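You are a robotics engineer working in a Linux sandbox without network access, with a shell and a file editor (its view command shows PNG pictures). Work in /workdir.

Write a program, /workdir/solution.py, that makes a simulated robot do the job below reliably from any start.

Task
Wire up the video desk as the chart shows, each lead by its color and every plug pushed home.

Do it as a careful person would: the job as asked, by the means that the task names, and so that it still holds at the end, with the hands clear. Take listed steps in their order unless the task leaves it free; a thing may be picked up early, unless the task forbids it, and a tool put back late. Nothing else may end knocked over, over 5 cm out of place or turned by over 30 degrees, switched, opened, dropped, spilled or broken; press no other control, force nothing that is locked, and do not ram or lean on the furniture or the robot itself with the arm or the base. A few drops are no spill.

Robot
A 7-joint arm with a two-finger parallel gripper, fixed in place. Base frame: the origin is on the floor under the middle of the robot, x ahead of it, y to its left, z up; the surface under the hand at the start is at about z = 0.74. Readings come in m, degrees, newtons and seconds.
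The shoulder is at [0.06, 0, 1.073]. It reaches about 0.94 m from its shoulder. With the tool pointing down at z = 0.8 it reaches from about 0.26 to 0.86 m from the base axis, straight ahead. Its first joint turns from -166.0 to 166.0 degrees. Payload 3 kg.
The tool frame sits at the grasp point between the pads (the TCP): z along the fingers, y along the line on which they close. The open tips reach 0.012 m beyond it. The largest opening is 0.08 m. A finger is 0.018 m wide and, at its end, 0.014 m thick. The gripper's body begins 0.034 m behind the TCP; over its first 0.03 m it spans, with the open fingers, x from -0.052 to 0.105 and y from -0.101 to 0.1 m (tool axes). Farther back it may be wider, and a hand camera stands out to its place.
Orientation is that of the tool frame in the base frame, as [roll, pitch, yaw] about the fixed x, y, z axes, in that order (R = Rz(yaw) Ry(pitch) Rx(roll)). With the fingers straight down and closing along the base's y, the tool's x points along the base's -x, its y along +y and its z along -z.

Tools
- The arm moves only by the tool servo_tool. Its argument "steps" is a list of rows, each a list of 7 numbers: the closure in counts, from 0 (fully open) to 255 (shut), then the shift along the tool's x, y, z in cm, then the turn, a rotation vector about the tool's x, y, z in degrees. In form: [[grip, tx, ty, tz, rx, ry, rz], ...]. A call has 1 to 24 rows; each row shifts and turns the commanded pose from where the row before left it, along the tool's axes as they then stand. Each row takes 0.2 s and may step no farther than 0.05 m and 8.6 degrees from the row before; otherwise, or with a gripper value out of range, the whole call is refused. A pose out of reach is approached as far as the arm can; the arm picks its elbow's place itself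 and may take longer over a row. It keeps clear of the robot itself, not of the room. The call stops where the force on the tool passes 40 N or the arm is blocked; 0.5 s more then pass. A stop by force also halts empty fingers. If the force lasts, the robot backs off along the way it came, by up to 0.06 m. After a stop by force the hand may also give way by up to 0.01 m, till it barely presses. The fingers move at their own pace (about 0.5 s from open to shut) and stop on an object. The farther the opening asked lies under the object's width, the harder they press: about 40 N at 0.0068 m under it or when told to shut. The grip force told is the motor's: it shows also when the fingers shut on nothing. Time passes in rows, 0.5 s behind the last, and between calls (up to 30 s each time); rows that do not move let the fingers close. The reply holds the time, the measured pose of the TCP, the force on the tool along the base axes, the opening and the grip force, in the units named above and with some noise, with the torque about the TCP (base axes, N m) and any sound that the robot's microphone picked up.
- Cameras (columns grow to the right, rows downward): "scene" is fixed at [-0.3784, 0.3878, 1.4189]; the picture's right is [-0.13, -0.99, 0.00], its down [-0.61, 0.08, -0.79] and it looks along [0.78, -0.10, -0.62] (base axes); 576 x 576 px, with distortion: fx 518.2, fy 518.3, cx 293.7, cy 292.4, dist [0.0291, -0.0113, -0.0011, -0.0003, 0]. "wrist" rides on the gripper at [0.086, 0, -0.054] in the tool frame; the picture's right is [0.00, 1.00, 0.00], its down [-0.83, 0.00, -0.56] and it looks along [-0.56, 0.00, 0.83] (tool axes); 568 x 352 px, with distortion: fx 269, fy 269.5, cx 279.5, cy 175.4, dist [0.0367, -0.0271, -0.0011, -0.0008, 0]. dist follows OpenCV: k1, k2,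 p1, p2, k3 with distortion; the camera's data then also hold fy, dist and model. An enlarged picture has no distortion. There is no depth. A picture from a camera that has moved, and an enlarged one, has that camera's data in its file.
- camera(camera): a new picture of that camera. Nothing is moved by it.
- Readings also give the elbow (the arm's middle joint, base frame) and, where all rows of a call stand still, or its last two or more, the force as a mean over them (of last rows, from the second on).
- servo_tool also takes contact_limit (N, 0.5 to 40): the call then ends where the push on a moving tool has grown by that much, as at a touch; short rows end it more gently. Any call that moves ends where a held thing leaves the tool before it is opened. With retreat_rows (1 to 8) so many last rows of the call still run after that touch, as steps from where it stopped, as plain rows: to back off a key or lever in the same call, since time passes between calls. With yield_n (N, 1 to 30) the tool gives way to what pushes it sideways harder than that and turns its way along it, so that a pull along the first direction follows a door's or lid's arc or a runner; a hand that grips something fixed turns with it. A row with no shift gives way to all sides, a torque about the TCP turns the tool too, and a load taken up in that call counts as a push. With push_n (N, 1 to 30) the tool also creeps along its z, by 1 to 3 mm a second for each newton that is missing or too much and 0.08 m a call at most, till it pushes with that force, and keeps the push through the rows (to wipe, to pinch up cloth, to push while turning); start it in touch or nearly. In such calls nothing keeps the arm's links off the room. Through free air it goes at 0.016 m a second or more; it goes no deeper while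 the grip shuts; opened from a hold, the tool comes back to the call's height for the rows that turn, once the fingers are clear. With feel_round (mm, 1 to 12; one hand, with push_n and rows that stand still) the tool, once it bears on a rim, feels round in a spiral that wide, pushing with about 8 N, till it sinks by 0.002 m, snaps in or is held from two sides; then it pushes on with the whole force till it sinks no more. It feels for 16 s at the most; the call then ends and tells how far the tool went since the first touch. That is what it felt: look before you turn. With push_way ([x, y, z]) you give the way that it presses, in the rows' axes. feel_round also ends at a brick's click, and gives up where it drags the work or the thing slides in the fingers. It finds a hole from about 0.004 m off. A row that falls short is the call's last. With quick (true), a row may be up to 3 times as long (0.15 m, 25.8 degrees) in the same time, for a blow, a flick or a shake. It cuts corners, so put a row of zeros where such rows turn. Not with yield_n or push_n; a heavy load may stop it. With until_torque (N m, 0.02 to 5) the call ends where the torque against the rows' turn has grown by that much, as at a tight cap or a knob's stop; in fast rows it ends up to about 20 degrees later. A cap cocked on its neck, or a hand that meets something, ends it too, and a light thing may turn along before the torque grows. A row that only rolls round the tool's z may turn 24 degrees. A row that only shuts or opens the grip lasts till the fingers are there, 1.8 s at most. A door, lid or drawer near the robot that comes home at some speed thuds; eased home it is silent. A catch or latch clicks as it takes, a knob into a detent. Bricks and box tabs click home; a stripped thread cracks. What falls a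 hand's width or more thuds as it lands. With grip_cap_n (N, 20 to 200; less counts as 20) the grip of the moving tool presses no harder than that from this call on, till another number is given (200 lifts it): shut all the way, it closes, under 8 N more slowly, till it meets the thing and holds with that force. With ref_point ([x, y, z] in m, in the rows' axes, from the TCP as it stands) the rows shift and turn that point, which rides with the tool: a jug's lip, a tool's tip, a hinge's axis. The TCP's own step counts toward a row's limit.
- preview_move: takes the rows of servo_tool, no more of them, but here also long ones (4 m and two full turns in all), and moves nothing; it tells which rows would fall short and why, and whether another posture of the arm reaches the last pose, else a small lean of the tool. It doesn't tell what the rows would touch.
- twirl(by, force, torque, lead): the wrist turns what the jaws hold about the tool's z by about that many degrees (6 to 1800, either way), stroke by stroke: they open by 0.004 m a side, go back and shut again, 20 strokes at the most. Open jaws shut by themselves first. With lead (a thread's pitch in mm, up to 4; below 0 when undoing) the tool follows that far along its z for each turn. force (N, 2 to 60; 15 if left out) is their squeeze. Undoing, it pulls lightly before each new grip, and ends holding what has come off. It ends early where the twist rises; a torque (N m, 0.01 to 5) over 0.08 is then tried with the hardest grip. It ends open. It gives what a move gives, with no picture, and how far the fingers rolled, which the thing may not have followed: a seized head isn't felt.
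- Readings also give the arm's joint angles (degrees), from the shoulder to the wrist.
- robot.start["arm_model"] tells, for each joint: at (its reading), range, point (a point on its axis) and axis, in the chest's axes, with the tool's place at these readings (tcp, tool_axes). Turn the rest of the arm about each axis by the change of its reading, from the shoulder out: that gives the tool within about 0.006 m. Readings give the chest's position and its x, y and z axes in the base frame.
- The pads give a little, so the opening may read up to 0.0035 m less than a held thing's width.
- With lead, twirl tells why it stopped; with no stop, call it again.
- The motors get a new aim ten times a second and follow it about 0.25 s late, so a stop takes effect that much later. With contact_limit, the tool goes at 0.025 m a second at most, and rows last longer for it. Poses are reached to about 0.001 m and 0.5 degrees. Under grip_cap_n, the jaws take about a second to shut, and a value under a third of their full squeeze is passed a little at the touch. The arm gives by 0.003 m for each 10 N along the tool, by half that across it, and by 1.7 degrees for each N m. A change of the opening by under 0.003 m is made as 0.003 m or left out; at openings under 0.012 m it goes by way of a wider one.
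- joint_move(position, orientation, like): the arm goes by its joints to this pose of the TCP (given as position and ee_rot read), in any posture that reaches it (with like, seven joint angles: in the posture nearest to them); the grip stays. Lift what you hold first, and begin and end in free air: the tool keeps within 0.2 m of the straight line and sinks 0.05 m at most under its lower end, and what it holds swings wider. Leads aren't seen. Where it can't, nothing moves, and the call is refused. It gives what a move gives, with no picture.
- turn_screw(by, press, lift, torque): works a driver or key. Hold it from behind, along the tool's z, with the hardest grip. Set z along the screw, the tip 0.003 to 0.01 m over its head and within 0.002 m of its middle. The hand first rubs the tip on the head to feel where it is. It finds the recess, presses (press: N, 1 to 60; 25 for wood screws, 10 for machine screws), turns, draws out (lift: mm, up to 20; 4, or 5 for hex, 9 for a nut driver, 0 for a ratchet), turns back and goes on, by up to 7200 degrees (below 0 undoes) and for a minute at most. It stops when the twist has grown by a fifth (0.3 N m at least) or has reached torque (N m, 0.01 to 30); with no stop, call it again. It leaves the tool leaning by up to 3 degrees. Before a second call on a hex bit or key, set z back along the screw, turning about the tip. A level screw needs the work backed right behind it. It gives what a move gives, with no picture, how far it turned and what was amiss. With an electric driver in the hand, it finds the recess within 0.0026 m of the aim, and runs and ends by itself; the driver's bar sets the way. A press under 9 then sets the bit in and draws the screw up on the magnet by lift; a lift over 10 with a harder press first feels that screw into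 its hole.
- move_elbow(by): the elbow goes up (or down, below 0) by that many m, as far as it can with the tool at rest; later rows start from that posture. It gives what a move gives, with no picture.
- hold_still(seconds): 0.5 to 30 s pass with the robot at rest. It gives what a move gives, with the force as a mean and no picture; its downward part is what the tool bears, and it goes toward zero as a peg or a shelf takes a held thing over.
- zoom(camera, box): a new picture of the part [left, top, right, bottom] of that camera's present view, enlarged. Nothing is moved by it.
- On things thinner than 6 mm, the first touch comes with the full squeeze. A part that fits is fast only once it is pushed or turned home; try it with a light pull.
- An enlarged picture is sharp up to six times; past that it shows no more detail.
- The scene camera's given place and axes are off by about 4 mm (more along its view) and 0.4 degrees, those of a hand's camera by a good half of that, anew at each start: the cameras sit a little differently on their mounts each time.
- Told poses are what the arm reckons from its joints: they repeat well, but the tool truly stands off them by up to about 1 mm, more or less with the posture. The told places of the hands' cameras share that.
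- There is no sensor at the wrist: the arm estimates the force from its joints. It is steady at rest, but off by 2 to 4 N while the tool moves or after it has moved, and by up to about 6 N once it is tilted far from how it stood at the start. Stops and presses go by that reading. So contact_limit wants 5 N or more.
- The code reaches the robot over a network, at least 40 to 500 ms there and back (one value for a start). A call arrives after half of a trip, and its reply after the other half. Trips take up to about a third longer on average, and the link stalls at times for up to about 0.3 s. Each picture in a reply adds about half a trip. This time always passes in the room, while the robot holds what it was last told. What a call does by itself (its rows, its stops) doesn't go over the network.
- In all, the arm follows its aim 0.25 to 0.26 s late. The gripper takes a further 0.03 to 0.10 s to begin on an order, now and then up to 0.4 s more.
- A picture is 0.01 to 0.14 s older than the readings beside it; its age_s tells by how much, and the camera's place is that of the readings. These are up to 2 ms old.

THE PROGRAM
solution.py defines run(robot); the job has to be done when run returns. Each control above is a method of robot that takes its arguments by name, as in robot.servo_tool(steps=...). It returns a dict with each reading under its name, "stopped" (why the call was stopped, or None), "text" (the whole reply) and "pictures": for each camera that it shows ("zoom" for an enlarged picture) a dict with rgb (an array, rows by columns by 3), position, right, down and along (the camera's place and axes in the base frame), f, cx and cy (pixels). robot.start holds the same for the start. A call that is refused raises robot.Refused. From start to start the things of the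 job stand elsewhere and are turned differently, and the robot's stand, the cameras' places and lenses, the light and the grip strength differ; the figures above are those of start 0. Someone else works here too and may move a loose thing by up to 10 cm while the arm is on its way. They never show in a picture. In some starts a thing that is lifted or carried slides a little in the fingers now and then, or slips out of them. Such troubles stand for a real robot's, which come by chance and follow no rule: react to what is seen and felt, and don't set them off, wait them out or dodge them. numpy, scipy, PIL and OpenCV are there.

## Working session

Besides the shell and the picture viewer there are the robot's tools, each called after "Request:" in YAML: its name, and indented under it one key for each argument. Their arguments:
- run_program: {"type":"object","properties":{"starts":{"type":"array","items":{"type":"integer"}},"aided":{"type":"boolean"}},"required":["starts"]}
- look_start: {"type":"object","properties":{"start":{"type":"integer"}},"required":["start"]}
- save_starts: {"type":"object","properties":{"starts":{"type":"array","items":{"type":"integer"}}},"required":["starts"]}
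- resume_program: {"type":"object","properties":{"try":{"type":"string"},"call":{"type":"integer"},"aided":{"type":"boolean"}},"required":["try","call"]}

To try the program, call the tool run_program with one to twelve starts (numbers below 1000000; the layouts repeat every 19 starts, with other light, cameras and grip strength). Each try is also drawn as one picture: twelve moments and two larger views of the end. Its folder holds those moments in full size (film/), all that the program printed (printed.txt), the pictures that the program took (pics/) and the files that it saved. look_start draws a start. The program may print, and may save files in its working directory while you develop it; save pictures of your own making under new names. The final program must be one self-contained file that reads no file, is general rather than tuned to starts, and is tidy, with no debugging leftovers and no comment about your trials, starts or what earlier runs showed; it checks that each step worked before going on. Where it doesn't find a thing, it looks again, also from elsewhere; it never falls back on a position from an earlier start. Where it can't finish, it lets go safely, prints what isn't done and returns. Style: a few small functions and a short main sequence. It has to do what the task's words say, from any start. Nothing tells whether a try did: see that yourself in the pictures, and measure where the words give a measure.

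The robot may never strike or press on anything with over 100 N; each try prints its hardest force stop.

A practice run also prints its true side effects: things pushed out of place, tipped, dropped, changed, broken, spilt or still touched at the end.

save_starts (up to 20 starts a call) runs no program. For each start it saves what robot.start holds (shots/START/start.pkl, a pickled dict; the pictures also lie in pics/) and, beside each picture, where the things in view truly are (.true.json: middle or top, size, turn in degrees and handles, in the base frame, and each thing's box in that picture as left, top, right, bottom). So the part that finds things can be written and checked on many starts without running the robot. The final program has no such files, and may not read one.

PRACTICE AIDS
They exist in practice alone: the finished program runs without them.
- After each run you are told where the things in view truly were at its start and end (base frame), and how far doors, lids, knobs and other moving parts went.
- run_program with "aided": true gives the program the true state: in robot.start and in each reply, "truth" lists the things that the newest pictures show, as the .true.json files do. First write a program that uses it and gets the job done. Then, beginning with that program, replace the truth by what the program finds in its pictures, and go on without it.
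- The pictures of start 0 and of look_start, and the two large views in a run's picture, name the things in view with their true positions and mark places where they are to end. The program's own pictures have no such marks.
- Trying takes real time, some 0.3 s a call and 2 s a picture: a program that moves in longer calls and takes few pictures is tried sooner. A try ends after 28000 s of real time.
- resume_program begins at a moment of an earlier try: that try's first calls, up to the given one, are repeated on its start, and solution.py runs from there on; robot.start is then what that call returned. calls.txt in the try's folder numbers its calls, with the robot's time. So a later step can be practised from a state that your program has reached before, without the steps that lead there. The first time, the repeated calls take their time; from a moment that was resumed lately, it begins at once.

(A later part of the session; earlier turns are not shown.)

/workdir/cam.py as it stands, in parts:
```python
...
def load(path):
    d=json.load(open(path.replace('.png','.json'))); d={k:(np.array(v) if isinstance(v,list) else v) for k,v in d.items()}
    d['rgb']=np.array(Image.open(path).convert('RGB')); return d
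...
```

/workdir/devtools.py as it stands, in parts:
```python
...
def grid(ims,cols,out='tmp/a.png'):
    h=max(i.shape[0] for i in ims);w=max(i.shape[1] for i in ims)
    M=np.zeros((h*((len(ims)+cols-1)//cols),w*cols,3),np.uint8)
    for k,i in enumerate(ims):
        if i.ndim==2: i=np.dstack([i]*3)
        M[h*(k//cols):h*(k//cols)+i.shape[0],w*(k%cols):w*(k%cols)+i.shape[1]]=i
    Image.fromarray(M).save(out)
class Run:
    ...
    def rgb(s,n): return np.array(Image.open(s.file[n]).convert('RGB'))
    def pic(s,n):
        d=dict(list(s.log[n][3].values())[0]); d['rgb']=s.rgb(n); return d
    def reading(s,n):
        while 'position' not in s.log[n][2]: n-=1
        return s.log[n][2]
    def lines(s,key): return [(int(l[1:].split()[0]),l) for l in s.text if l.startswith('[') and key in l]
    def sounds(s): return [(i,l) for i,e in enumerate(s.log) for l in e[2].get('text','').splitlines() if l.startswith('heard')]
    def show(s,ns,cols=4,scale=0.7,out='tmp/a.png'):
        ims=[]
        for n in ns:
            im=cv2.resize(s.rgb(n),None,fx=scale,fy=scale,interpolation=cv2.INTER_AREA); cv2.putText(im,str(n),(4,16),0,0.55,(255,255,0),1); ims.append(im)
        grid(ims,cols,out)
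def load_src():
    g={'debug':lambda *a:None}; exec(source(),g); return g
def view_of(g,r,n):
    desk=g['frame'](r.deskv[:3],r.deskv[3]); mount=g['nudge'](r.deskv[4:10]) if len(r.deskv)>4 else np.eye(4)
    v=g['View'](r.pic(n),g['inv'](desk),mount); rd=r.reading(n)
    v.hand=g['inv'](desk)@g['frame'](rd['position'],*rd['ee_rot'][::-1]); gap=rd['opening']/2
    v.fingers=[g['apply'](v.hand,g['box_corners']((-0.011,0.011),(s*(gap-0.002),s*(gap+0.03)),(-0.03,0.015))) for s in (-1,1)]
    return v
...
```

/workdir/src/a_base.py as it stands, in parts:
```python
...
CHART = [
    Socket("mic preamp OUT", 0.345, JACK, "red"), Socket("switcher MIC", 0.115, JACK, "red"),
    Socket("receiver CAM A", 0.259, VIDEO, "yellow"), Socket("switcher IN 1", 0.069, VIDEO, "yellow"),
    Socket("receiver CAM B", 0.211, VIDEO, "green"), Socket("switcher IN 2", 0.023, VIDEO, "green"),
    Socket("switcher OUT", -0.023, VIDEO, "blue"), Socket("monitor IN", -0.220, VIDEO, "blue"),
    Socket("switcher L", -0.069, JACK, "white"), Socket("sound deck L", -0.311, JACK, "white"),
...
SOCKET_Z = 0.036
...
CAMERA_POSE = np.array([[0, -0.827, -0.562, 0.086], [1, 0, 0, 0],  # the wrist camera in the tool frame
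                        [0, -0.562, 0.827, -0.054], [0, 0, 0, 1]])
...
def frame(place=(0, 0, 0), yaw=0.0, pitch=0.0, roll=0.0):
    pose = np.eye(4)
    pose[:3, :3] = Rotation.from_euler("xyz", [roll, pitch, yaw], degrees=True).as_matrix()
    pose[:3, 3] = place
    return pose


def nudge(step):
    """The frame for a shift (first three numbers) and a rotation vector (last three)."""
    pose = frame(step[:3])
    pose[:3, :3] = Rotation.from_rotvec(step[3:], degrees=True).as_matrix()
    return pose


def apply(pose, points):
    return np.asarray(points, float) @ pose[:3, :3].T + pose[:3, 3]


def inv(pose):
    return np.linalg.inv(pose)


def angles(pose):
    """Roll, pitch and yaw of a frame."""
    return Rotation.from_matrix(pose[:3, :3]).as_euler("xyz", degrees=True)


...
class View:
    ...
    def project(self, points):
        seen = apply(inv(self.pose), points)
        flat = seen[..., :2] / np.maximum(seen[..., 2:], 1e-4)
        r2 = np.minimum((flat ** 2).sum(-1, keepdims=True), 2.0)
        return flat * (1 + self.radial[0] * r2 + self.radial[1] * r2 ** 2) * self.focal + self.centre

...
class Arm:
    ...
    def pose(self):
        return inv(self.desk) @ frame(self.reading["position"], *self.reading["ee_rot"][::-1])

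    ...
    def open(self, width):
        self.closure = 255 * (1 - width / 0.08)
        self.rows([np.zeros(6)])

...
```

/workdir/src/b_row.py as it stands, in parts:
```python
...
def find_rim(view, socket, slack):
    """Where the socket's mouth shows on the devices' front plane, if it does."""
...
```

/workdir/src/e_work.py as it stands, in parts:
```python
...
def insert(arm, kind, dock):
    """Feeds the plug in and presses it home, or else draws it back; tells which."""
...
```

View /workdir/tmp/a.png

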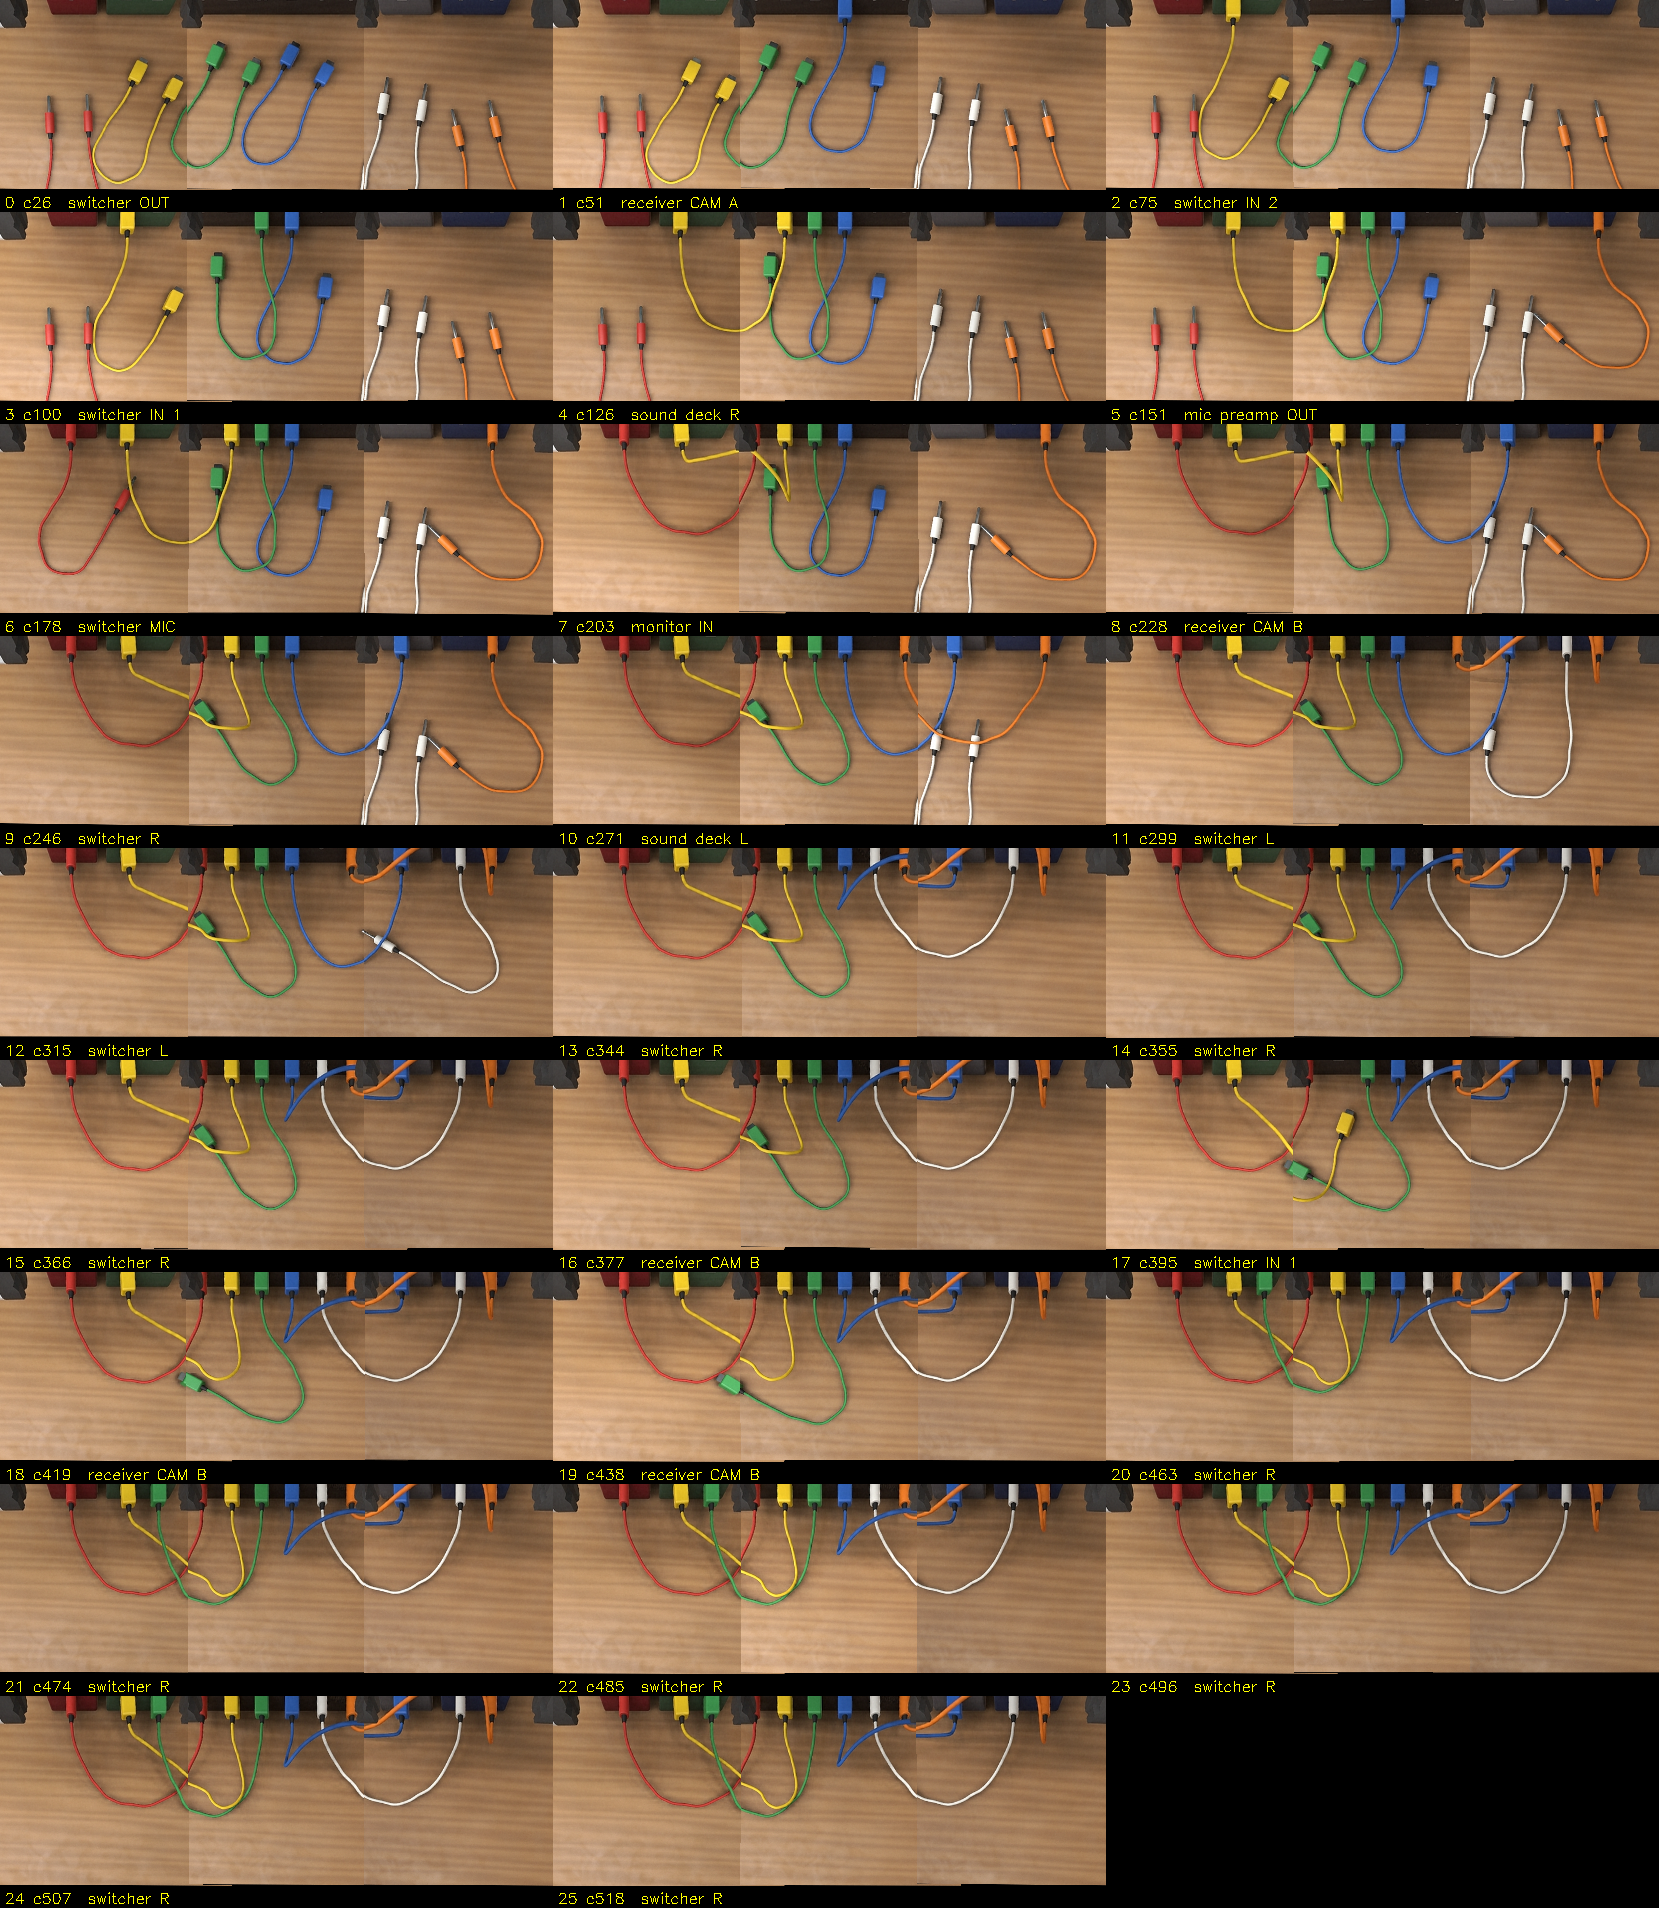

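```bash
cd /workdir && grep -v -E "option|seat" runs/011_start5/debug.txt | cut -c1-170 | head -64
```

```text
[19 30.3] calib 26 [-3.76  1.14  1.51  1.03  5.04 -1.53  4.92 -0.36 -0.61 -0.33] [1.24 2.27 2.57]
[19 30.3] calib 28 [-0.12 -0.22  0.15  0.09  0.52  0.29  0.35  0.01 -0.21 -0.24] [1.31 2.09 2.54]
[38 61.3] calib 26 [-3.28  9.84  1.41  0.26  0.53 -0.4   1.61  0.03 -0.08 -0.15] [1.31 2.45 3.  ]
[38 61.3] calib 26 [-0.04  0.13  0.13  0.    0.44  0.14 -0.03  0.03 -0.09 -0.04] [1.3  2.37 2.78]
[38 61.3] desk 0.6461930157816151 0.41107964626815985 0.7415397939679231 45.26145737532092 0.006505327841902264 -0.0015131888783967205 0.0068675848560811395 -0.2841193444
[45 71.2] MOVE switcher IN 1
[47 75.6] hover [-0.038   0.0751  0.0075] [-0.  -0.  -4.3] 0.84
[47 75.6] grasp 0.16 [-0.008 -0.     0.008] [180.  14. 180.] 0.033 False
[52 84.0] closed 0.0203 [1.2, 0.1, 2.6] [-0.0002  0.0001  0.0001]
[56 91.5]   share 0.83 1
[56 91.5] hold [ 4.2  5.1 -0.1] [ 0.1  0.8 -0.1] 0.0203
[60 100.7] probe [-0.0056 -0.0003 -0.0009] True []
[61 102.4] press [-0.0352  0.0685  0.0432] [-25.7  -0.1   5.8] [] True
[62 103.7] press [-0.0353  0.0692  0.0416] [-1.7  0.7 -0.4] [] False
[65 109.0]   share 0.88 1
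[65 109.0] hold [-0.3  4.9  0.1] [ 0.  -0.6 -0.1] 0.0203
[69 118.1] probe [-0.0055 -0.0003 -0.0011] True []
[70 119.8] press [-0.035   0.0684  0.0431] [-27.3   0.1   5.7] [] True
[71 121.1] press [-0.0352  0.069   0.0417] [-5.1  1.6  1.2] [] False
[74 126.4]   share 0.91 1
[74 126.4] hold [-0.2  4.6 -0.1] [-0.1 -1.  -0.1] 0.0203
[76 133.4] probe [-0.0058 -0.      0.    ] True []
[77 135.2] press [-0.0347  0.0689  0.0464] [-26.3   1.1   6.1] [] True
[78 136.5] press [-0.0349  0.069   0.0445] [-6.2 -0.7  3. ] [] False
[81 141.8]   share 0.91 1
[81 141.8] hold [-0.1  5.2  0.7] [-0.  -0.5 -0.1] 0.0201
[85 150.9] probe [-0.0056 -0.0001 -0.0001] True []
[86 152.6] press [-0.0343  0.0688  0.0416] [-27.8  -0.4   6.7] [] True
[87 153.9] press [-0.0342  0.0695  0.0406] [-2.4  1.1  1.7] [] False
[91 162.3] TROUBLE the plug does not go in
[100 175.0] MOVE mic preamp OUT
[102 182.6] hover [-0.1352  0.3904  0.0074] [ 0.   0.  13.1] 0.92
[102 182.6] grasp 0.0 [-0.004  0.     0.008] [-180.   14. -180.] 0.027 False
[109 194.1] closed 0.0135 [2.2, 0.6, 3.3] [ 0.0005 -0.0005 -0.0004]
[113 201.7]   share 1.0 1
[113 201.7] hold [-1.6  5.1  0.5] [ 0.  -0.1 -0.1] 0.0135
[117 209.8] probe [-0.0288  0.0007 -0.0003] True []
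[120 214.7]   share 1.0 1
[120 214.7] hold [0.2 5.1 0.3] [-0.  -0.2 -0.2] 0.0135
[122 220.7] probe [-0.0274 -0.0012 -0.0006] True []
[125 225.8]   share 1.0 1
[125 225.8] hold [-0.1  4.9 -0.1] [ 0.  -0.5 -0.2] 0.0135
[129 233.8] probe [-0.0286  0.0002 -0.001 ] True []
[132 238.6]   share 1.0 1
[132 238.6] hold [-0.3  5.  -0.1] [-0.  -0.1 -0.2] 0.0135
[136 246.8] probe [-0.0289 -0.0007 -0.0007] True []
[140 258.5] TROUBLE the plug does not go in
[149 270.5] MOVE sound deck R
[151 274.2] hover [-0.2074 -0.3763  0.0075] [  0.   -0.  -25.9] 0.91
[151 274.2] grasp 0.0 [-0.004  0.     0.008] [-180.   14. -180.] 0.027 False
[158 285.2] closed 0.0137 [1.1, 0.9, 1.4] [-0.0003 -0.0002  0.0001]
[162 294.9]   share 0.37 9
[164 297.3]   share 0.34 9
[170 312.3] TROUBLE the arm does not get there
[179 325.4] MOVE mic preamp OUT
[181 329.1] hover [-0.149   0.3913  0.0074] [ 0.   0.  16.9] 0.91
[181 329.1] grasp 0.0 [-0.004  0.     0.008] [-180.   14. -180.] 0.027 False
[186 337.9] closed 0.0135 [1.4, 1.0, 0.9] [-0.0001  0.0001 -0.0001]
[190 346.0]   share 1.0 1
[190 346.0] hold [-0.7  4.9 -0.2] [-0.   0.1 -0.2] 0.0135
[192 352.7] probe [-0.0188 -0.0023 -0.0005] False []
[193 355.9] press [-0.0203  0.3427  0.0435] [-10.6  -5.    3. ] ['heard: snap'] True
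[202 369.0] MOVE sound deck R
[204 372.6] hover [-0.2185 -0.368   0.0075] [  0.   -0.  -22.5] 0.91
```

```bash
cd /workdir && cat > tmp/t3.py <<'EOF'
import sys; sys.path.insert(0,'.')
from devtools import *
r=Run(sys.argv[1]); g=load_src(); globals().update({k:v for k,v in g.items() if not k.startswith('_') and k not in('grid','debug')})
r.deskv=r.deskv[:4]
n0=r.lines('] desk')[0][0]
ns=[k for k in r.file if k<=n0][-8:]
vs=[view_of(g,r,n) for n in ns]
for s in CHART:
    A=np.zeros((3,3));b=np.zeros(3);rays=[]
    for v in vs:
        p=find_rim(v,s,0.012)
        if p is None: continue
        d=p-v.pose[:3,3]; d/=np.linalg.norm(d); M=np.eye(3)-np.outer(d,d); A+=M;b+=M@p; rays.append((M,p))
    if len(rays)>1:
        x=np.linalg.solve(A,b); print(s.name.ljust(16),len(rays),np.round((x-[0,s.y,SOCKET_Z])*1000,1),np.round([1000*np.linalg.norm(M@(x-p)) for M,p in rays],1))
    else: print(s.name,len(rays))
r.show(ns)
EOF
python3 tmp/t3.py 011_start0;  python3 tmp/t3.py 011_start5
```

```text
mic preamp OUT   2 [ 1.4 -2.6 -0.8] [0.6 0.6]
switcher MIC     2 [-0.2 -3.5  0.9] [1.2 1.2]
receiver CAM A   2 [ 0.8 -2.4  0.1] [0.9 0.9]
switcher IN 1    2 [-0.5 -3.1  1.5] [1.1 1.1]
receiver CAM B   2 [ 0.7 -2.1  0.3] [1.1 1.1]
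switcher IN 2    4 [ 0.2 -2.9  0.5] [1.6 1.2 1.  1. ]
switcher OUT     4 [ 0.1 -2.7  0.8] [1.7 1.  1.1 1.2]
monitor IN       2 [ 0.1 -3.9  0.5] [1. 1.]
switcher L       2 [ 0.7 -2.9  0. ] [1. 1.]
sound deck L     2 [-0.5 -3.   1.5] [0.8 0.8]
switcher R       2 [ 0.4 -2.6  0.7] [1.2 1.2]
sound deck R     2 [-0.7 -2.4  2. ] [0.8 0.8]
mic preamp OUT   2 [0.8 0.2 0.2] [1.4 1.4]
switcher MIC     2 [-0.5 -1.8  4.5] [1.4 1.4]
receiver CAM A   2 [ 0.1 -2.3 -1.2] [1.3 1.3]
switcher IN 1    2 [-0.7 -2.5  3.6] [1.5 1.5]
receiver CAM B   2 [-0.3 -3.6 -2. ] [1.3 1.3]
switcher IN 2    2 [-0.8 -3.2  2.8] [1.9 1.9]
switcher OUT     4 [-1.3 -2.5  2.5] [3.2 1.7 1.6 2.5]
monitor IN       2 [-2.3 -3.6  4.5] [0.8 0.8]
switcher L       2 [-0.2 -1.8  0. ] [1. 1.]
sound deck L     2 [-2.5 -4.8  2.5] [1.4 1.4]
switcher R       2 [-0.6 -3.1 -0.5] [1. 1.]
sound deck R     2 [-2.9 -6.   1.8] [1.7 1.7]
```

View /workdir/tmp/a.png

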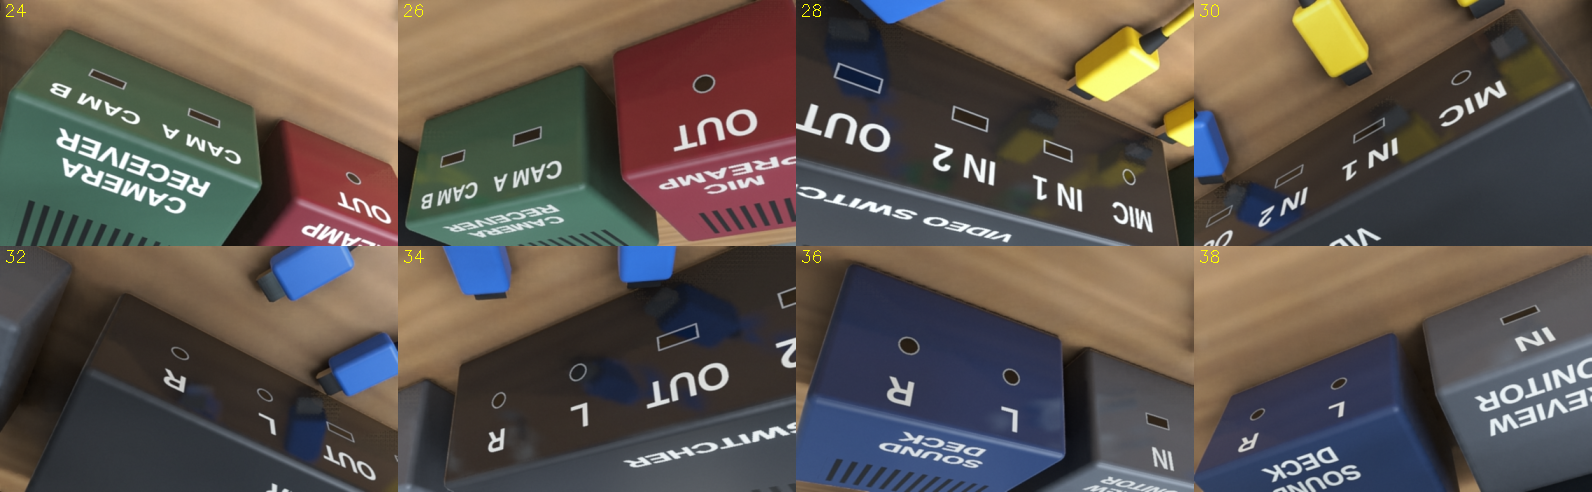

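```bash
cd /workdir && cat > tmp/t4.py <<'EOF'
import sys; sys.path.insert(0,'.')
from devtools import *
r=Run(sys.argv[1]); g=load_src(); globals().update({k:v for k,v in g.items() if not k.startswith('_') and k not in('grid','debug')})
r.deskv=r.deskv[:4]
n0=r.lines('] desk')[0][0]
ns=[k for k in r.file if k<=n0][-8:]
vs=[view_of(g,r,n) for n in ns]
print(np.round(inv(vs[0].hand)@vs[0].pose,4)); print({k:v for k,v in r.pic(ns[0]).items() if k!='rgb'})
S=[(i,s,find_rim(v,s,0.012)) for i,v in enumerate(vs) for s in CHART]
S=[(i,s,vs[i].project(p)) for i,s,p in S if p is not None]
def res(q):
    row=frame(q[:3],q[3],0,q[12]); m=nudge(q[4:10]); out=[]
    for i,s,px in S:
        p=apply(inv(vs[i].pose@m)@row,[0,s.y,SOCKET_Z]); f=p[:2]/p[2]
        out.append(((f*(1+q[10])*(1+q[11]*(f@f))*vs[i].focal+vs[i].centre)-px)/vs[i].focal*p[2]*1000)
    return np.array(out)
for name,sp in (('mount',[.05,.05,.001,10]+[.002]*3+[.25]*3+[1e-6]*3),('free',[.05,.05,.001,10]+[.002]*3+[3]*3+[1e-6]*3),('focal',[.05,.05,.001,10]+[.002]*3+[3]*3+[.05,.2,1])):
    sp=np.array(sp); q=least_squares(lambda q:np.append(res(q)/0.3,q/sp),np.zeros(13),x_scale=sp).x
    print(name,np.round(q*([1000]*3+[1]+[1000]*3+[1]*6),2),np.sqrt((res(q)**2).mean()))
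R=res(q)
for i in range(8): print(i,[tuple(np.round(R[k],1).tolist()) for k in range(len(S)) if S[k][0]==i])
EOF
python3 tmp/t4.py 011_start0;  python3 tmp/t4.py 011_start5
```

```text
[[-2.400e-03 -8.271e-01 -5.620e-01  8.540e-02]
 [ 1.000e+00 -2.800e-03 -1.000e-04 -4.000e-04]
 [-1.500e-03 -5.620e-01  8.271e-01 -5.480e-02]
 [ 0.000e+00  0.000e+00  0.000e+00  1.000e+00]]
{'position': array([0.2726, 0.4835, 0.9568]), 'right': array([-0.9424,  0.3344, -0.002 ]), 'down': array([0.2758, 0.7808, 0.5606]), 'along': array([ 0.189 ,  0.5277, -0.8281]), 'f': 612.1, 'cx': 319.4, 'cy': 181.7, 'age_s': 0.028}
mount [ 0.12 -0.02  0.14  0.01  2.06 -0.98 -1.28 -0.13  0.19  0.21 -0.    0.
 -0.  ] 0.20906416615299472
free [ 0.11 -0.01  0.12  0.01  1.81 -1.13 -1.24 -0.16  0.25  0.23 -0.    0.
 -0.  ] 0.2084896149621378
focal [ 0.06 -0.05  0.15 -0.    1.87 -1.04 -0.43 -0.13  0.23  0.22 -0.    0.01
 -0.02] 0.20608810402845576
0 [(-0.3, -0.1), (-0.3, -0.0), (-0.4, 0.0)]
1 [(-0.3, 0.2), (-0.4, 0.2), (-0.4, 0.3)]
2 [(0.1, -0.2), (0.1, -0.2), (0.1, -0.3), (-0.2, -0.2)]
3 [(0.1, -0.2), (0.1, -0.2), (0.2, -0.1), (0.2, -0.1)]
4 [(-0.3, 0.0), (-0.1, 0.2), (-0.1, 0.2), (-0.1, 0.1)]
5 [(0.1, -0.1), (0.1, -0.0), (-0.1, 0.1), (0.0, -0.0)]
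6 [(0.4, 0.1), (0.4, 0.0), (0.5, 0.1)]
7 [(0.2, -0.1), (0.2, 0.1), (0.2, 0.1)]
[[-1.800e-03 -8.258e-01 -5.640e-01  8.570e-02]
 [ 1.000e+00 -1.700e-03 -7.000e-04 -5.000e-04]
 [-4.000e-04 -5.640e-01  8.258e-01 -5.460e-02]
 [ 0.000e+00  0.000e+00  0.000e+00  1.000e+00]]
{'position': array([0.4162, 0.4889, 0.9582]), 'right': array([-0.9397,  0.3421, -0.0013]), 'down': array([0.2827, 0.779 , 0.5597]), 'along': array([ 0.1925,  0.5255, -0.8287]), 'f': 616.1, 'cx': 317.4, 'cy': 187.5, 'age_s': 0.046}
mount [-0.39  0.47  0.62 -0.02  5.77 -1.08  6.04 -0.17 -0.65 -0.72 -0.   -0.
 -0.  ] 1.0616244416425598
free [-0.4   0.45  0.6  -0.01  6.9  -1.43  6.1  -0.26 -0.96 -0.82 -0.   -0.
 -0.  ] 1.0546430167948246
focal [-0.52  0.26  0.69 -0.09  6.85 -1.13 12.5  -0.17 -1.01 -0.85 -0.02 -0.1
 -0.12] 0.998699079683823
0 [(-1.3, 0.1), (-1.3, 0.3), (-1.4, 0.4)]
1 [(-0.1, 0.9), (-0.6, 1.4), (-0.2, 1.6)]
2 [(0.5, -2.1), (0.3, -1.9), (0.1, -2.0), (1.1, -1.4)]
3 [(-0.2, -1.3), (-0.6, -1.0), (-1.0, -0.4), (-0.2, -0.7)]
4 [(-0.7, 0.8), (-0.5, 1.0), (-0.9, 0.8)]
5 [(-0.1, 0.5), (-0.4, 0.9), (-0.6, 1.0)]
6 [(0.8, -0.2), (1.3, 0.3), (1.9, 0.7)]
7 [(2.1, -0.4), (1.2, 0.3), (1.3, 0.4)]
```

```bash
cd /workdir && cat >> tmp/t4.py <<'EOF'
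for n,v in zip(ns,vs):
    d=inv(CAMERA_POSE)@inv(v.hand)@v.pose
    print(n,np.round(d[:3,3]*1000,1),np.round(angles(d),2),r.pic(n)['age_s'],r.reading(n)['joint angles'],r.reading(n)['t'],r.log[n][1], np.round(v.focal[0]),np.round(v.centre))
print(json.load(open(r.dir+'/pics/000_wrist.json')))
EOF
python3 tmp/t4.py 011_start0 | tail -9;  python3 tmp/t4.py 011_start5 | tail -9; python3 tmp/t4.py 007_start4 2>&1| tail -1
```

```text
5 [-0.4  1.  -0.3] [ 0.   -0.01  0.16] 0.028 [58.1, 23.7, 9.2, 113.0, -5.6, 43.9, 0.1] 6.2 {'camera': 'wrist', 'box': [139, 95, 388, 250]} 612.0 [319. 182.]
7 [ 0.1  0.8 -0.1] [ 0.06 -0.11 -0.03] 0.047 [91.8, 23.3, -16.3, 122.6, -35.7, 27.4, 92.9] 9.2 {'camera': 'wrist', 'box': [182, 90, 428, 242]} 625.0 [225. 197.]
9 [-0.3  0.6 -0.4] [ 0.1  -0.05  0.12] 0.025 [-21.2, 27.4, 55.5, 141.9, -27.1, 6.3, -25.6] 12.2 {'camera': 'wrist', 'box': [131, 91, 367, 238]} 646.0 [356. 201.]
11 [-0.5  1.  -0.2] [ 0.01 -0.1  -0.01] 0.043 [20.8, 21.1, 30.5, 120.5, -15.7, 42.6, 51.0] 15.5 {'camera': 'wrist', 'box': [184, 94, 413, 236]} 668.0 [237. 201.]
13 [ 0.   0.8 -0.2] [ 0.05 -0.04  0.1 ] 0.021 [-4.7, 24.6, 37.7, 118.1, -21.7, 43.9, -29.0] 18.5 {'camera': 'wrist', 'box': [144, 94, 382, 242]} 641.0 [322. 193.]
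15 [-0.1  1.2 -0.5] [ 0.07 -0.11 -0.02] 0.023 [33.2, 14.5, 0.3, 137.3, -63.1, 10.6, 84.1] 21.6 {'camera': 'wrist', 'box': [189, 91, 425, 237]} 650.0 [218. 202.]
17 [-0.   0.9 -0.1] [ 0.1  -0.08  0.08] 0.024 [-51.2, 54.8, 61.9, 110.6, -37.1, 37.1, -50.5] 24.8 {'camera': 'wrist', 'box': [128, 92, 374, 244]} 625.0 [349. 192.]
19 [-0.4  1.1 -0.1] [ 0.09 -0.02 -0.02] 0.043 [-21.5, 38.1, 43.8, 102.0, -32.5, 53.3, 16.0] 27.6 {'camera': 'wrist', 'box': [169, 91, 420, 246]} 612.0 [250. 191.]
{'position': [0.3314, 0.2489, 1.1428], 'right': [0.0009, 1.0, -0.0012], 'down': [0.827, 0.0, 0.5623], 'along': [0.5623, -0.0016, -0.827], 'f': 269.0, 'cx': 279.5, 'cy': 175.4, 'fy': 269.5, 'dist': [0.0367, -0.0271, -0.0011, -0.0008, 0], 'model': 'radial', 'age_s': 0.042}
24 [-0.5  0.5 -0.3] [-0.13 -0.04  0.1 ] 0.046 [19.4, 45.6, 45.9, 91.7, -36.9, 59.1, 6.4] 38.7 {'camera': 'wrist', 'box': [140, 93, 389, 247]} 616.0 [317. 188.]
26 [-0.6  0.8  0.3] [-0.02  0.02  0.09] 0.047 [41.4, 31.8, 23.5, 110.3, -58.3, 35.1, 92.7] 41.8 {'camera': 'wrist', 'box': [182, 90, 426, 241]} 629.0 [227. 198.]
28 [ 0.   0.7 -0.7] [-0.06 -0.02 -0.01] 0.027 [-25.1, 50.4, 58.1, 115.0, -45.2, 26.6, -24.1] 45.0 {'camera': 'wrist', 'box': [133, 92, 369, 238]} 650.0 [352. 200.]
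30 [-0.5  0.7 -0.1] [-0.01  0.06  0.04] 0.042 [8.5, 41.0, 39.8, 94.7, -30.4, 55.8, 49.1] 48.5 {'camera': 'wrist', 'box': [183, 95, 410, 235]} 677.0 [241. 201.]
32 [ 0.   1.  -0.5] [-0.12 -0.12  0.11] 0.043 [-8.2, 50.6, 46.5, 83.6, -39.2, 62.5, -28.9] 51.7 {'camera': 'wrist', 'box': [143, 93, 383, 242]} 637.0 [322. 194.]
34 [-0.4  0.9 -0.4] [0.05 0.03 0.12] 0.031 [6.9, 30.6, 22.2, 115.2, -57.8, 19.9, 66.2] 55.0 {'camera': 'wrist', 'box': [190, 90, 426, 236]} 650.0 [216. 205.]
36 [-0.   1.1  0. ] [-0.03 -0.07  0.06] 0.031 [-30.0, 70.4, 57.6, 68.6, -35.6, 54.6, -58.8] 58.2 {'camera': 'wrist', 'box': [131, 92, 376, 244]} 625.0 [343. 192.]
38 [-0.   1.  -0.3] [-0.    0.05  0.05] 0.032 [-4.7, 64.5, 38.8, 50.8, -35.6, 74.2, 5.4] 61.3 {'camera': 'wrist', 'box': [167, 92, 416, 246]} 616.0 [256. 190.]
{'position': [0.3818, -0.1251, 1.0858], 'right': [0.0046, 1.0, -0.0005], 'down': [0.8258, -0.0036, 0.5639], 'along': [0.5639, -0.003, -0.8258], 'f': 269.0, 'cx': 279.5, 'cy': 175.4, 'fy': 269.5, 'dist': [0.0367, -0.0271, -0.0011, -0.0008, 0], 'model': 'radial', 'age_s': 0.036}
ValueError: could not convert string to float: '[0.647'
```

```bash
cd /workdir && cat > tmp/t5.py <<'EOF'
exec(open('tmp/t4.py').read().split("def res(q)")[0].replace("print(","(lambda *a:0)("))
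def res(q):
    m=nudge(q[:6]); out=[]
    for i,s,px in S:
        k=CHART.index(s); p=apply(inv(vs[i].pose@m),np.array([0,s.y,SOCKET_Z])+q[6+3*k:9+3*k]); f=p[:2]/p[2]
        out.append(((f*vs[i].focal+vs[i].centre)-px)/vs[i].focal*p[2]*1000)
    return np.array(out)
sp=np.array([.002]*3+[.5]*3+[0.02]*36); q=least_squares(lambda q:np.append(res(q)/0.3,q/sp),np.zeros(42),x_scale=sp).x
print(np.round(q[:6]*([1000]*3+[1]*3),2),np.sqrt((res(q)**2).mean()))
for k,s in sorted(enumerate(CHART),key=lambda e:-e[1].y): print(s.name.ljust(16),np.round(q[6+3*k:9+3*k]*1000,1))
R=res(q)
for i in range(8): print(i,[(S[k][1].name[-4:],*np.round(R[k],1).tolist()) for k in range(len(S)) if S[k][0]==i])
EOF
python3 tmp/t5.py 011_start5; python3 - <<'EOF'
import sys; sys.path.insert(0,'/workdir')
import os; os.chdir('/workdir')
from devtools import *
r=Run('011_start5'); g=load_src(); r.deskv=r.deskv[:4]
ims=[]
for n in (24,26,28,30,32,34,36,38):
    v=view_of(g,r,n); im=v.rgb.copy()
    for s in g['CHART']:
        p=g['find_rim'](v,s,0.012)
        if p is not None: cv2.drawMarker(im,tuple(int(round(a)) for a in v.project(p)),(0,255,255),cv2.MARKER_CROSS,8)
        cv2.drawMarker(im,tuple(int(round(a)) for a in v.project([0,s.y,0.036])),(255,0,255),cv2.MARKER_TILTED_CROSS,6)
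    ims.append(im)
grid(ims,3)
EOF
```

```text
[ 6.89 -1.25  5.91 -0.56 -0.9  -0.  ] 0.18330741339390746
mic preamp OUT   [0.2 1.1 1.9]
receiver CAM A   [-0.5  1.9  0.7]
receiver CAM B   [-1.2  2.1  0.2]
switcher MIC     [0.6 0.2 5. ]
switcher IN 1    [0.5 1.  3.9]
switcher IN 2    [0.4 1.3 2.9]
switcher OUT     [-0.   0.9  2.1]
switcher L       [-0.6  1.3  1.6]
switcher R       [-1.2  1.5  1.3]
monitor IN       [-1.2 -2.3  5. ]
sound deck L     [-1.1 -0.7  2.5]
sound deck R     [-1.3 -1.1  1.3]
0 [(' OUT', -0.1, -0.5), ('AM A', -0.0, -0.3), ('AM B', -0.0, -0.2)]
1 [(' OUT', 0.4, 0.4), ('AM A', 0.2, 0.2), ('AM B', 0.1, 0.1)]
2 [(' MIC', -0.1, 0.1), ('IN 1', -0.0, 0.0), ('IN 2', 0.1, -0.1), (' OUT', 0.3, -0.0)]
3 [(' MIC', -0.0, -0.1), ('IN 1', -0.0, -0.1), ('IN 2', -0.0, 0.2), (' OUT', -0.2, 0.2)]
4 [(' OUT', -0.2, 0.0), ('er L', 0.0, 0.2), ('er R', -0.0, 0.3)]
5 [(' OUT', -0.0, -0.1), ('er L', -0.1, -0.1), ('er R', -0.2, -0.2)]
6 [('r IN', -0.2, 0.1), ('ck L', 0.1, -0.1), ('ck R', 0.2, -0.2)]
7 [('r IN', 0.0, -0.3), ('ck L', -0.0, 0.1), ('ck R', -0.1, 0.3)]
```

View /workdir/tmp/a.png

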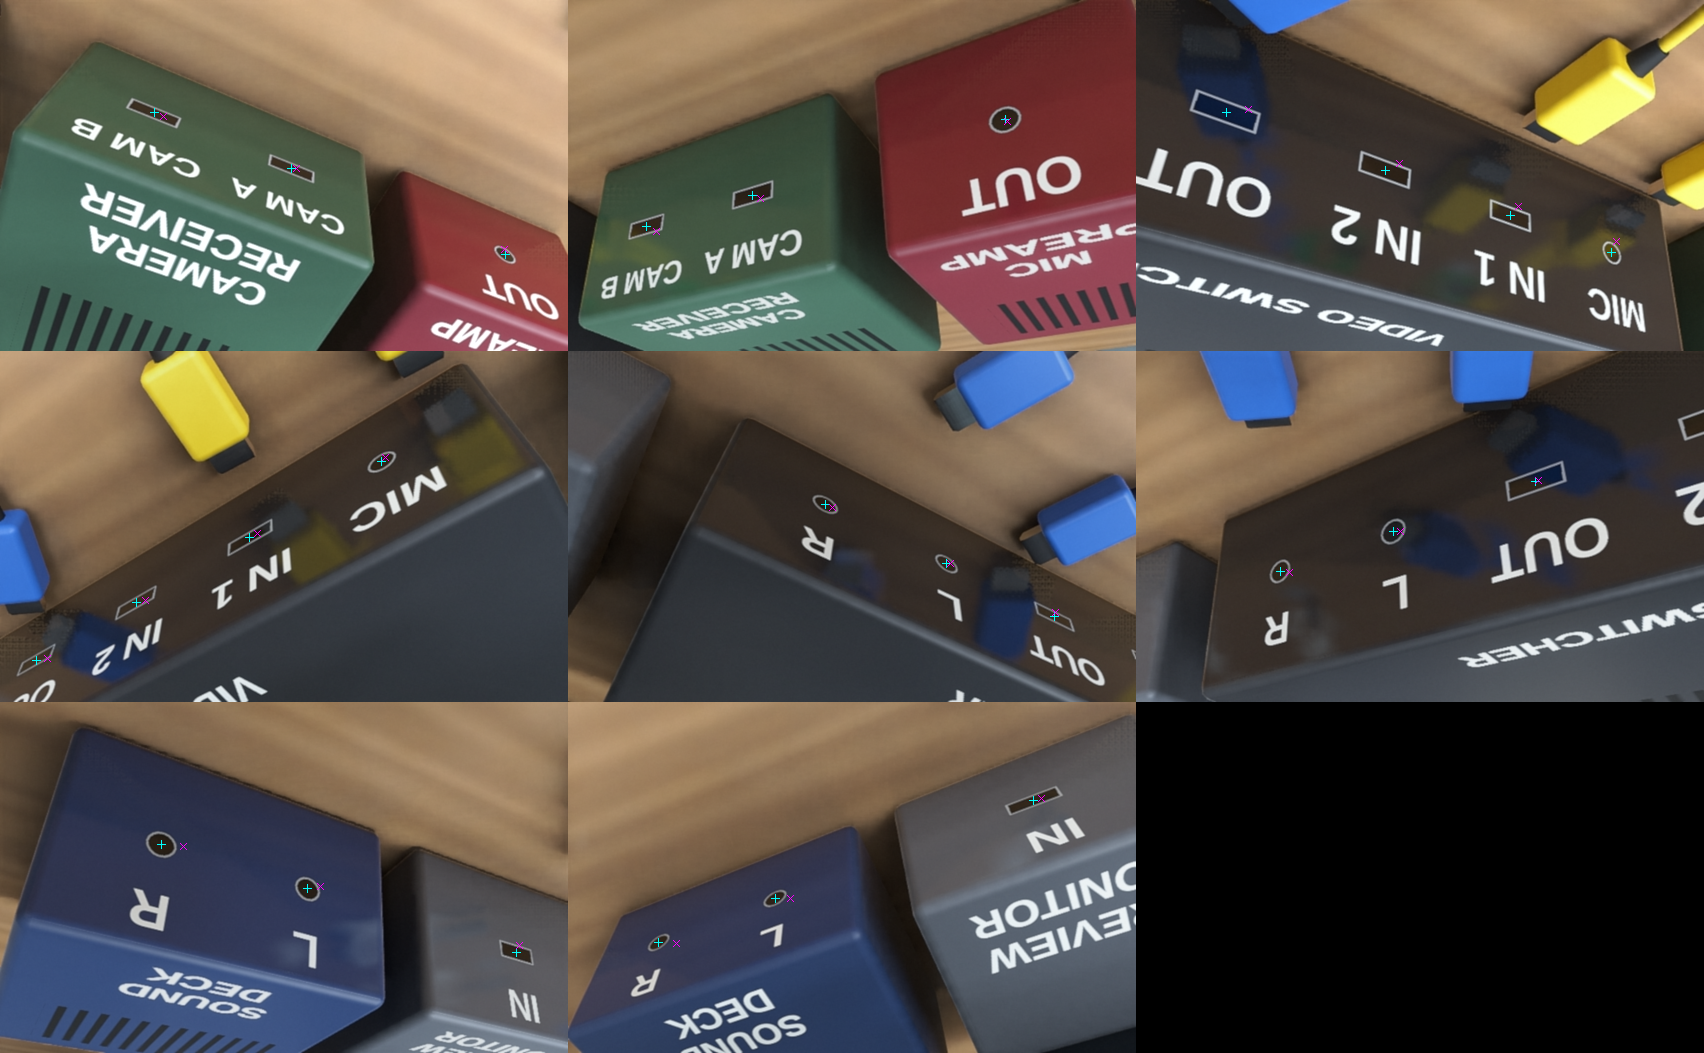

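```bash
cd /workdir && cat > tmp/t6.py <<'EOF'
exec(open('tmp/t4.py').read().split("def res(q)")[0].replace("print(","(lambda *a:0)("))
est=frame(r.deskv[:3],r.deskv[3]); true=frame([float(sys.argv[2]),float(sys.argv[3]),0.74],45)
for n,l in r.sounds():
    if 'snap' in l: print('snap',n,np.round(apply(inv(true),r.reading(n)['position'])*1000,1), np.round(r.reading(n)['ee_rot'],1))
for i,s,px in S:
    p=apply(inv(vs[i].pose)@inv(est)@true,[0,s.y,SOCKET_Z]); f=p[:2]/p[2]
    print(i,s.name.ljust(15),np.round(px),np.round(f,2),round(p[2],3),np.round((px-(f*vs[i].focal+vs[i].centre))/vs[i].focal*p[2]*1000,1))
EOF
python3 tmp/t6.py 011_start5 0.6473 0.4070;  python3 tmp/t6.py 011_start0 0.5056 0.4070 | head -20; grep -h calib runs/007*/debug.txt; grep -h desk runs/007*/debug.txt
```

```text
snap 193 [-19.7 346.3  45. ] [-179.7   13.8 -135.1]
snap 1008 [-19.  116.   44.9] [ 180.    14.5 -135.3]
snap 1098 [-19.4 -68.4  44. ] [-180.    12.9 -135.3]
0 mic preamp OUT  [505. 254.] [0.29 0.09] 0.234 [3.2 4.7]
0 receiver CAM A  [291. 168.] [-0.05 -0.04] 0.213 [1.1 2.8]
0 receiver CAM B  [154. 112.] [-0.27 -0.13] 0.202 [0.  1.8]
1 mic preamp OUT  [437. 119.] [ 0.31 -0.12] 0.186 [ 3.5 -0.1]
1 receiver CAM A  [184. 195.] [-0.07 -0.  ] 0.223 [ 0.7 -0.5]
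1 receiver CAM B  [ 78. 226.] [-0.24  0.05] 0.243 [-0.4 -0.8]
2 switcher MIC    [475. 252.] [0.19 0.05] 0.242 [0.  7.1]
2 switcher IN 1   [374. 215.] [ 0.04 -0.01] 0.22 [-0.8  6.3]
2 switcher IN 2   [249. 170.] [-0.15 -0.07] 0.197 [-1.9  5.6]
2 switcher OUT    [ 90. 112.] [-0.38 -0.16] 0.174 [-3.3  4.6]
3 switcher MIC    [381. 110.] [ 0.19 -0.14] 0.202 [3.1 1.2]
3 switcher IN 1   [249. 186.] [ 0.   -0.03] 0.216 [1.6 1.5]
3 switcher IN 2   [136. 251.] [-0.16  0.07] 0.231 [0.6 1.4]
3 switcher OUT    [ 36. 309.] [-0.3   0.15] 0.246 [-0.4  1.4]
4 switcher OUT    [486. 265.] [0.25 0.09] 0.235 [1.6 5.3]
4 switcher L      [378. 212.] [0.09 0.01] 0.222 [0.5 4.3]
4 switcher R      [257. 153.] [-0.1  -0.08] 0.209 [-0.5  3.3]
5 switcher OUT    [399. 130.] [ 0.26 -0.12] 0.186 [3.6 1.2]
5 switcher L      [257. 180.] [ 0.05 -0.04] 0.209 [2.1 1. ]
5 switcher R      [144. 220.] [-0.12  0.02] 0.231 [0.9 1. ]
6 monitor IN      [516. 250.] [0.28 0.07] 0.249 [-0.4  6.3]
6 sound deck L    [307. 186.] [-0.04 -0.03] 0.211 [-2.7  4.6]
6 sound deck R    [161. 142.] [-0.27 -0.1 ] 0.19 [-4.3  3.6]
7 monitor IN      [465.  98.] [ 0.33 -0.16] 0.199 [2.2 2.5]
7 sound deck L    [207. 196.] [-0.08  0.  ] 0.22 [-0.5  2.1]
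7 sound deck R    [ 90. 240.] [-0.26  0.07] 0.231 [-1.7  1.9]
snap 42 [-21.6 -23.1  43.5] [-180.    15.2 -134.8]
snap 66 [-22.2 259.4  44. ] [-179.9   15.1 -135. ]
snap 91 [-22.1  23.2  44.1] [ 180.    15.7 -134.9]
snap 117 [-21.2  69.2  43.3] [-179.7   15.  -135.1]
snap 142 [ -21.3 -360.    43.6] [ 179.9   13.6 -134.8]
snap 169 [-19.7 345.6  42.9] [-179.7   13.1 -135.3]
snap 194 [-32.7 115.   44.7] [-180.    12.6 -135.2]
snap 219 [ -22.1 -220.8   44.2] [ 179.8   15.5 -135.1]
snap 262 [ -21.8 -115.4   43.6] [-179.9   14.  -135. ]
snap 289 [ -29.3 -311.6   43.9] [ 179.9   12.6 -135. ]
snap 335 [-32.4 -68.9  45.6] [-179.9   12.1 -135.1]
snap 410 [-23.1  69.2  43.6] [-179.9   15.2 -134.9]
snap 454 [-22.9 211.4  43. ] [-179.9   15.  -134.8]
0 mic preamp OUT  [485. 250.] [0.28 0.11] 0.236 [-2.8 -0.2]
0 receiver CAM A  [282. 170.] [-0.05 -0.02] 0.215 [-2.3  0.3]
0 receiver CAM B  [150. 119.] [-0.27 -0.11] 0.204 [-2.1  0.6]
1 mic preamp OUT  [423. 128.] [ 0.33 -0.11] 0.188 [-3.  0.]
1 receiver CAM A  [184. 201.] [-0.05  0.01] 0.224 [-2.5  0.2]
1 receiver CAM B  [ 82. 231.] [-0.22  0.05] 0.245 [-2.3  0.1]
2 switcher MIC    [466. 240.] [0.18 0.06] 0.245 [-3.2  0.2]
[19 28.5] calib 28 [-2.95 -6.26  0.7  -0.23 -1.88  2.71  3.16 -0.11 -0.23  0.29] [0.17 0.54 0.85]
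[19 28.5] calib 28 [-0.03  0.01  0.11  0.01  0.65  0.07  0.16  0.01 -0.17 -0.04] [0.14 0.32 0.44]
[19 31.4] calib 26 [-7.28 -0.8   0.49  0.29 -2.02  0.03  0.82  0.01  0.11 -0.2 ] [0.18 0.51 0.82]
[19 31.4] calib 27 [-0.08  0.04 -0.11 -0.   -0.27 -0.04  0.34  0.03  0.08  0.02] [0.17 0.58 0.84]
[19 32.3] calib 27 [-5.55  1.78  0.66  0.01  0.31 -0.77 -1.57 -0.17 -0.02  0.06] [0.2  0.3  0.38]
[19 32.3] calib 27 [-0.01  0.04  0.16  0.01 -0.06 -0.    0.17 -0.02  0.02  0.01] [0.17 0.29 0.41]
[19 28.5] desk [0.5399 0.3717 0.7408] 45.03
[19 31.4] desk [0.6128 0.3709 0.7404] 44.91
[19 32.3] desk [0.647  0.407  0.7408] 45.02
```

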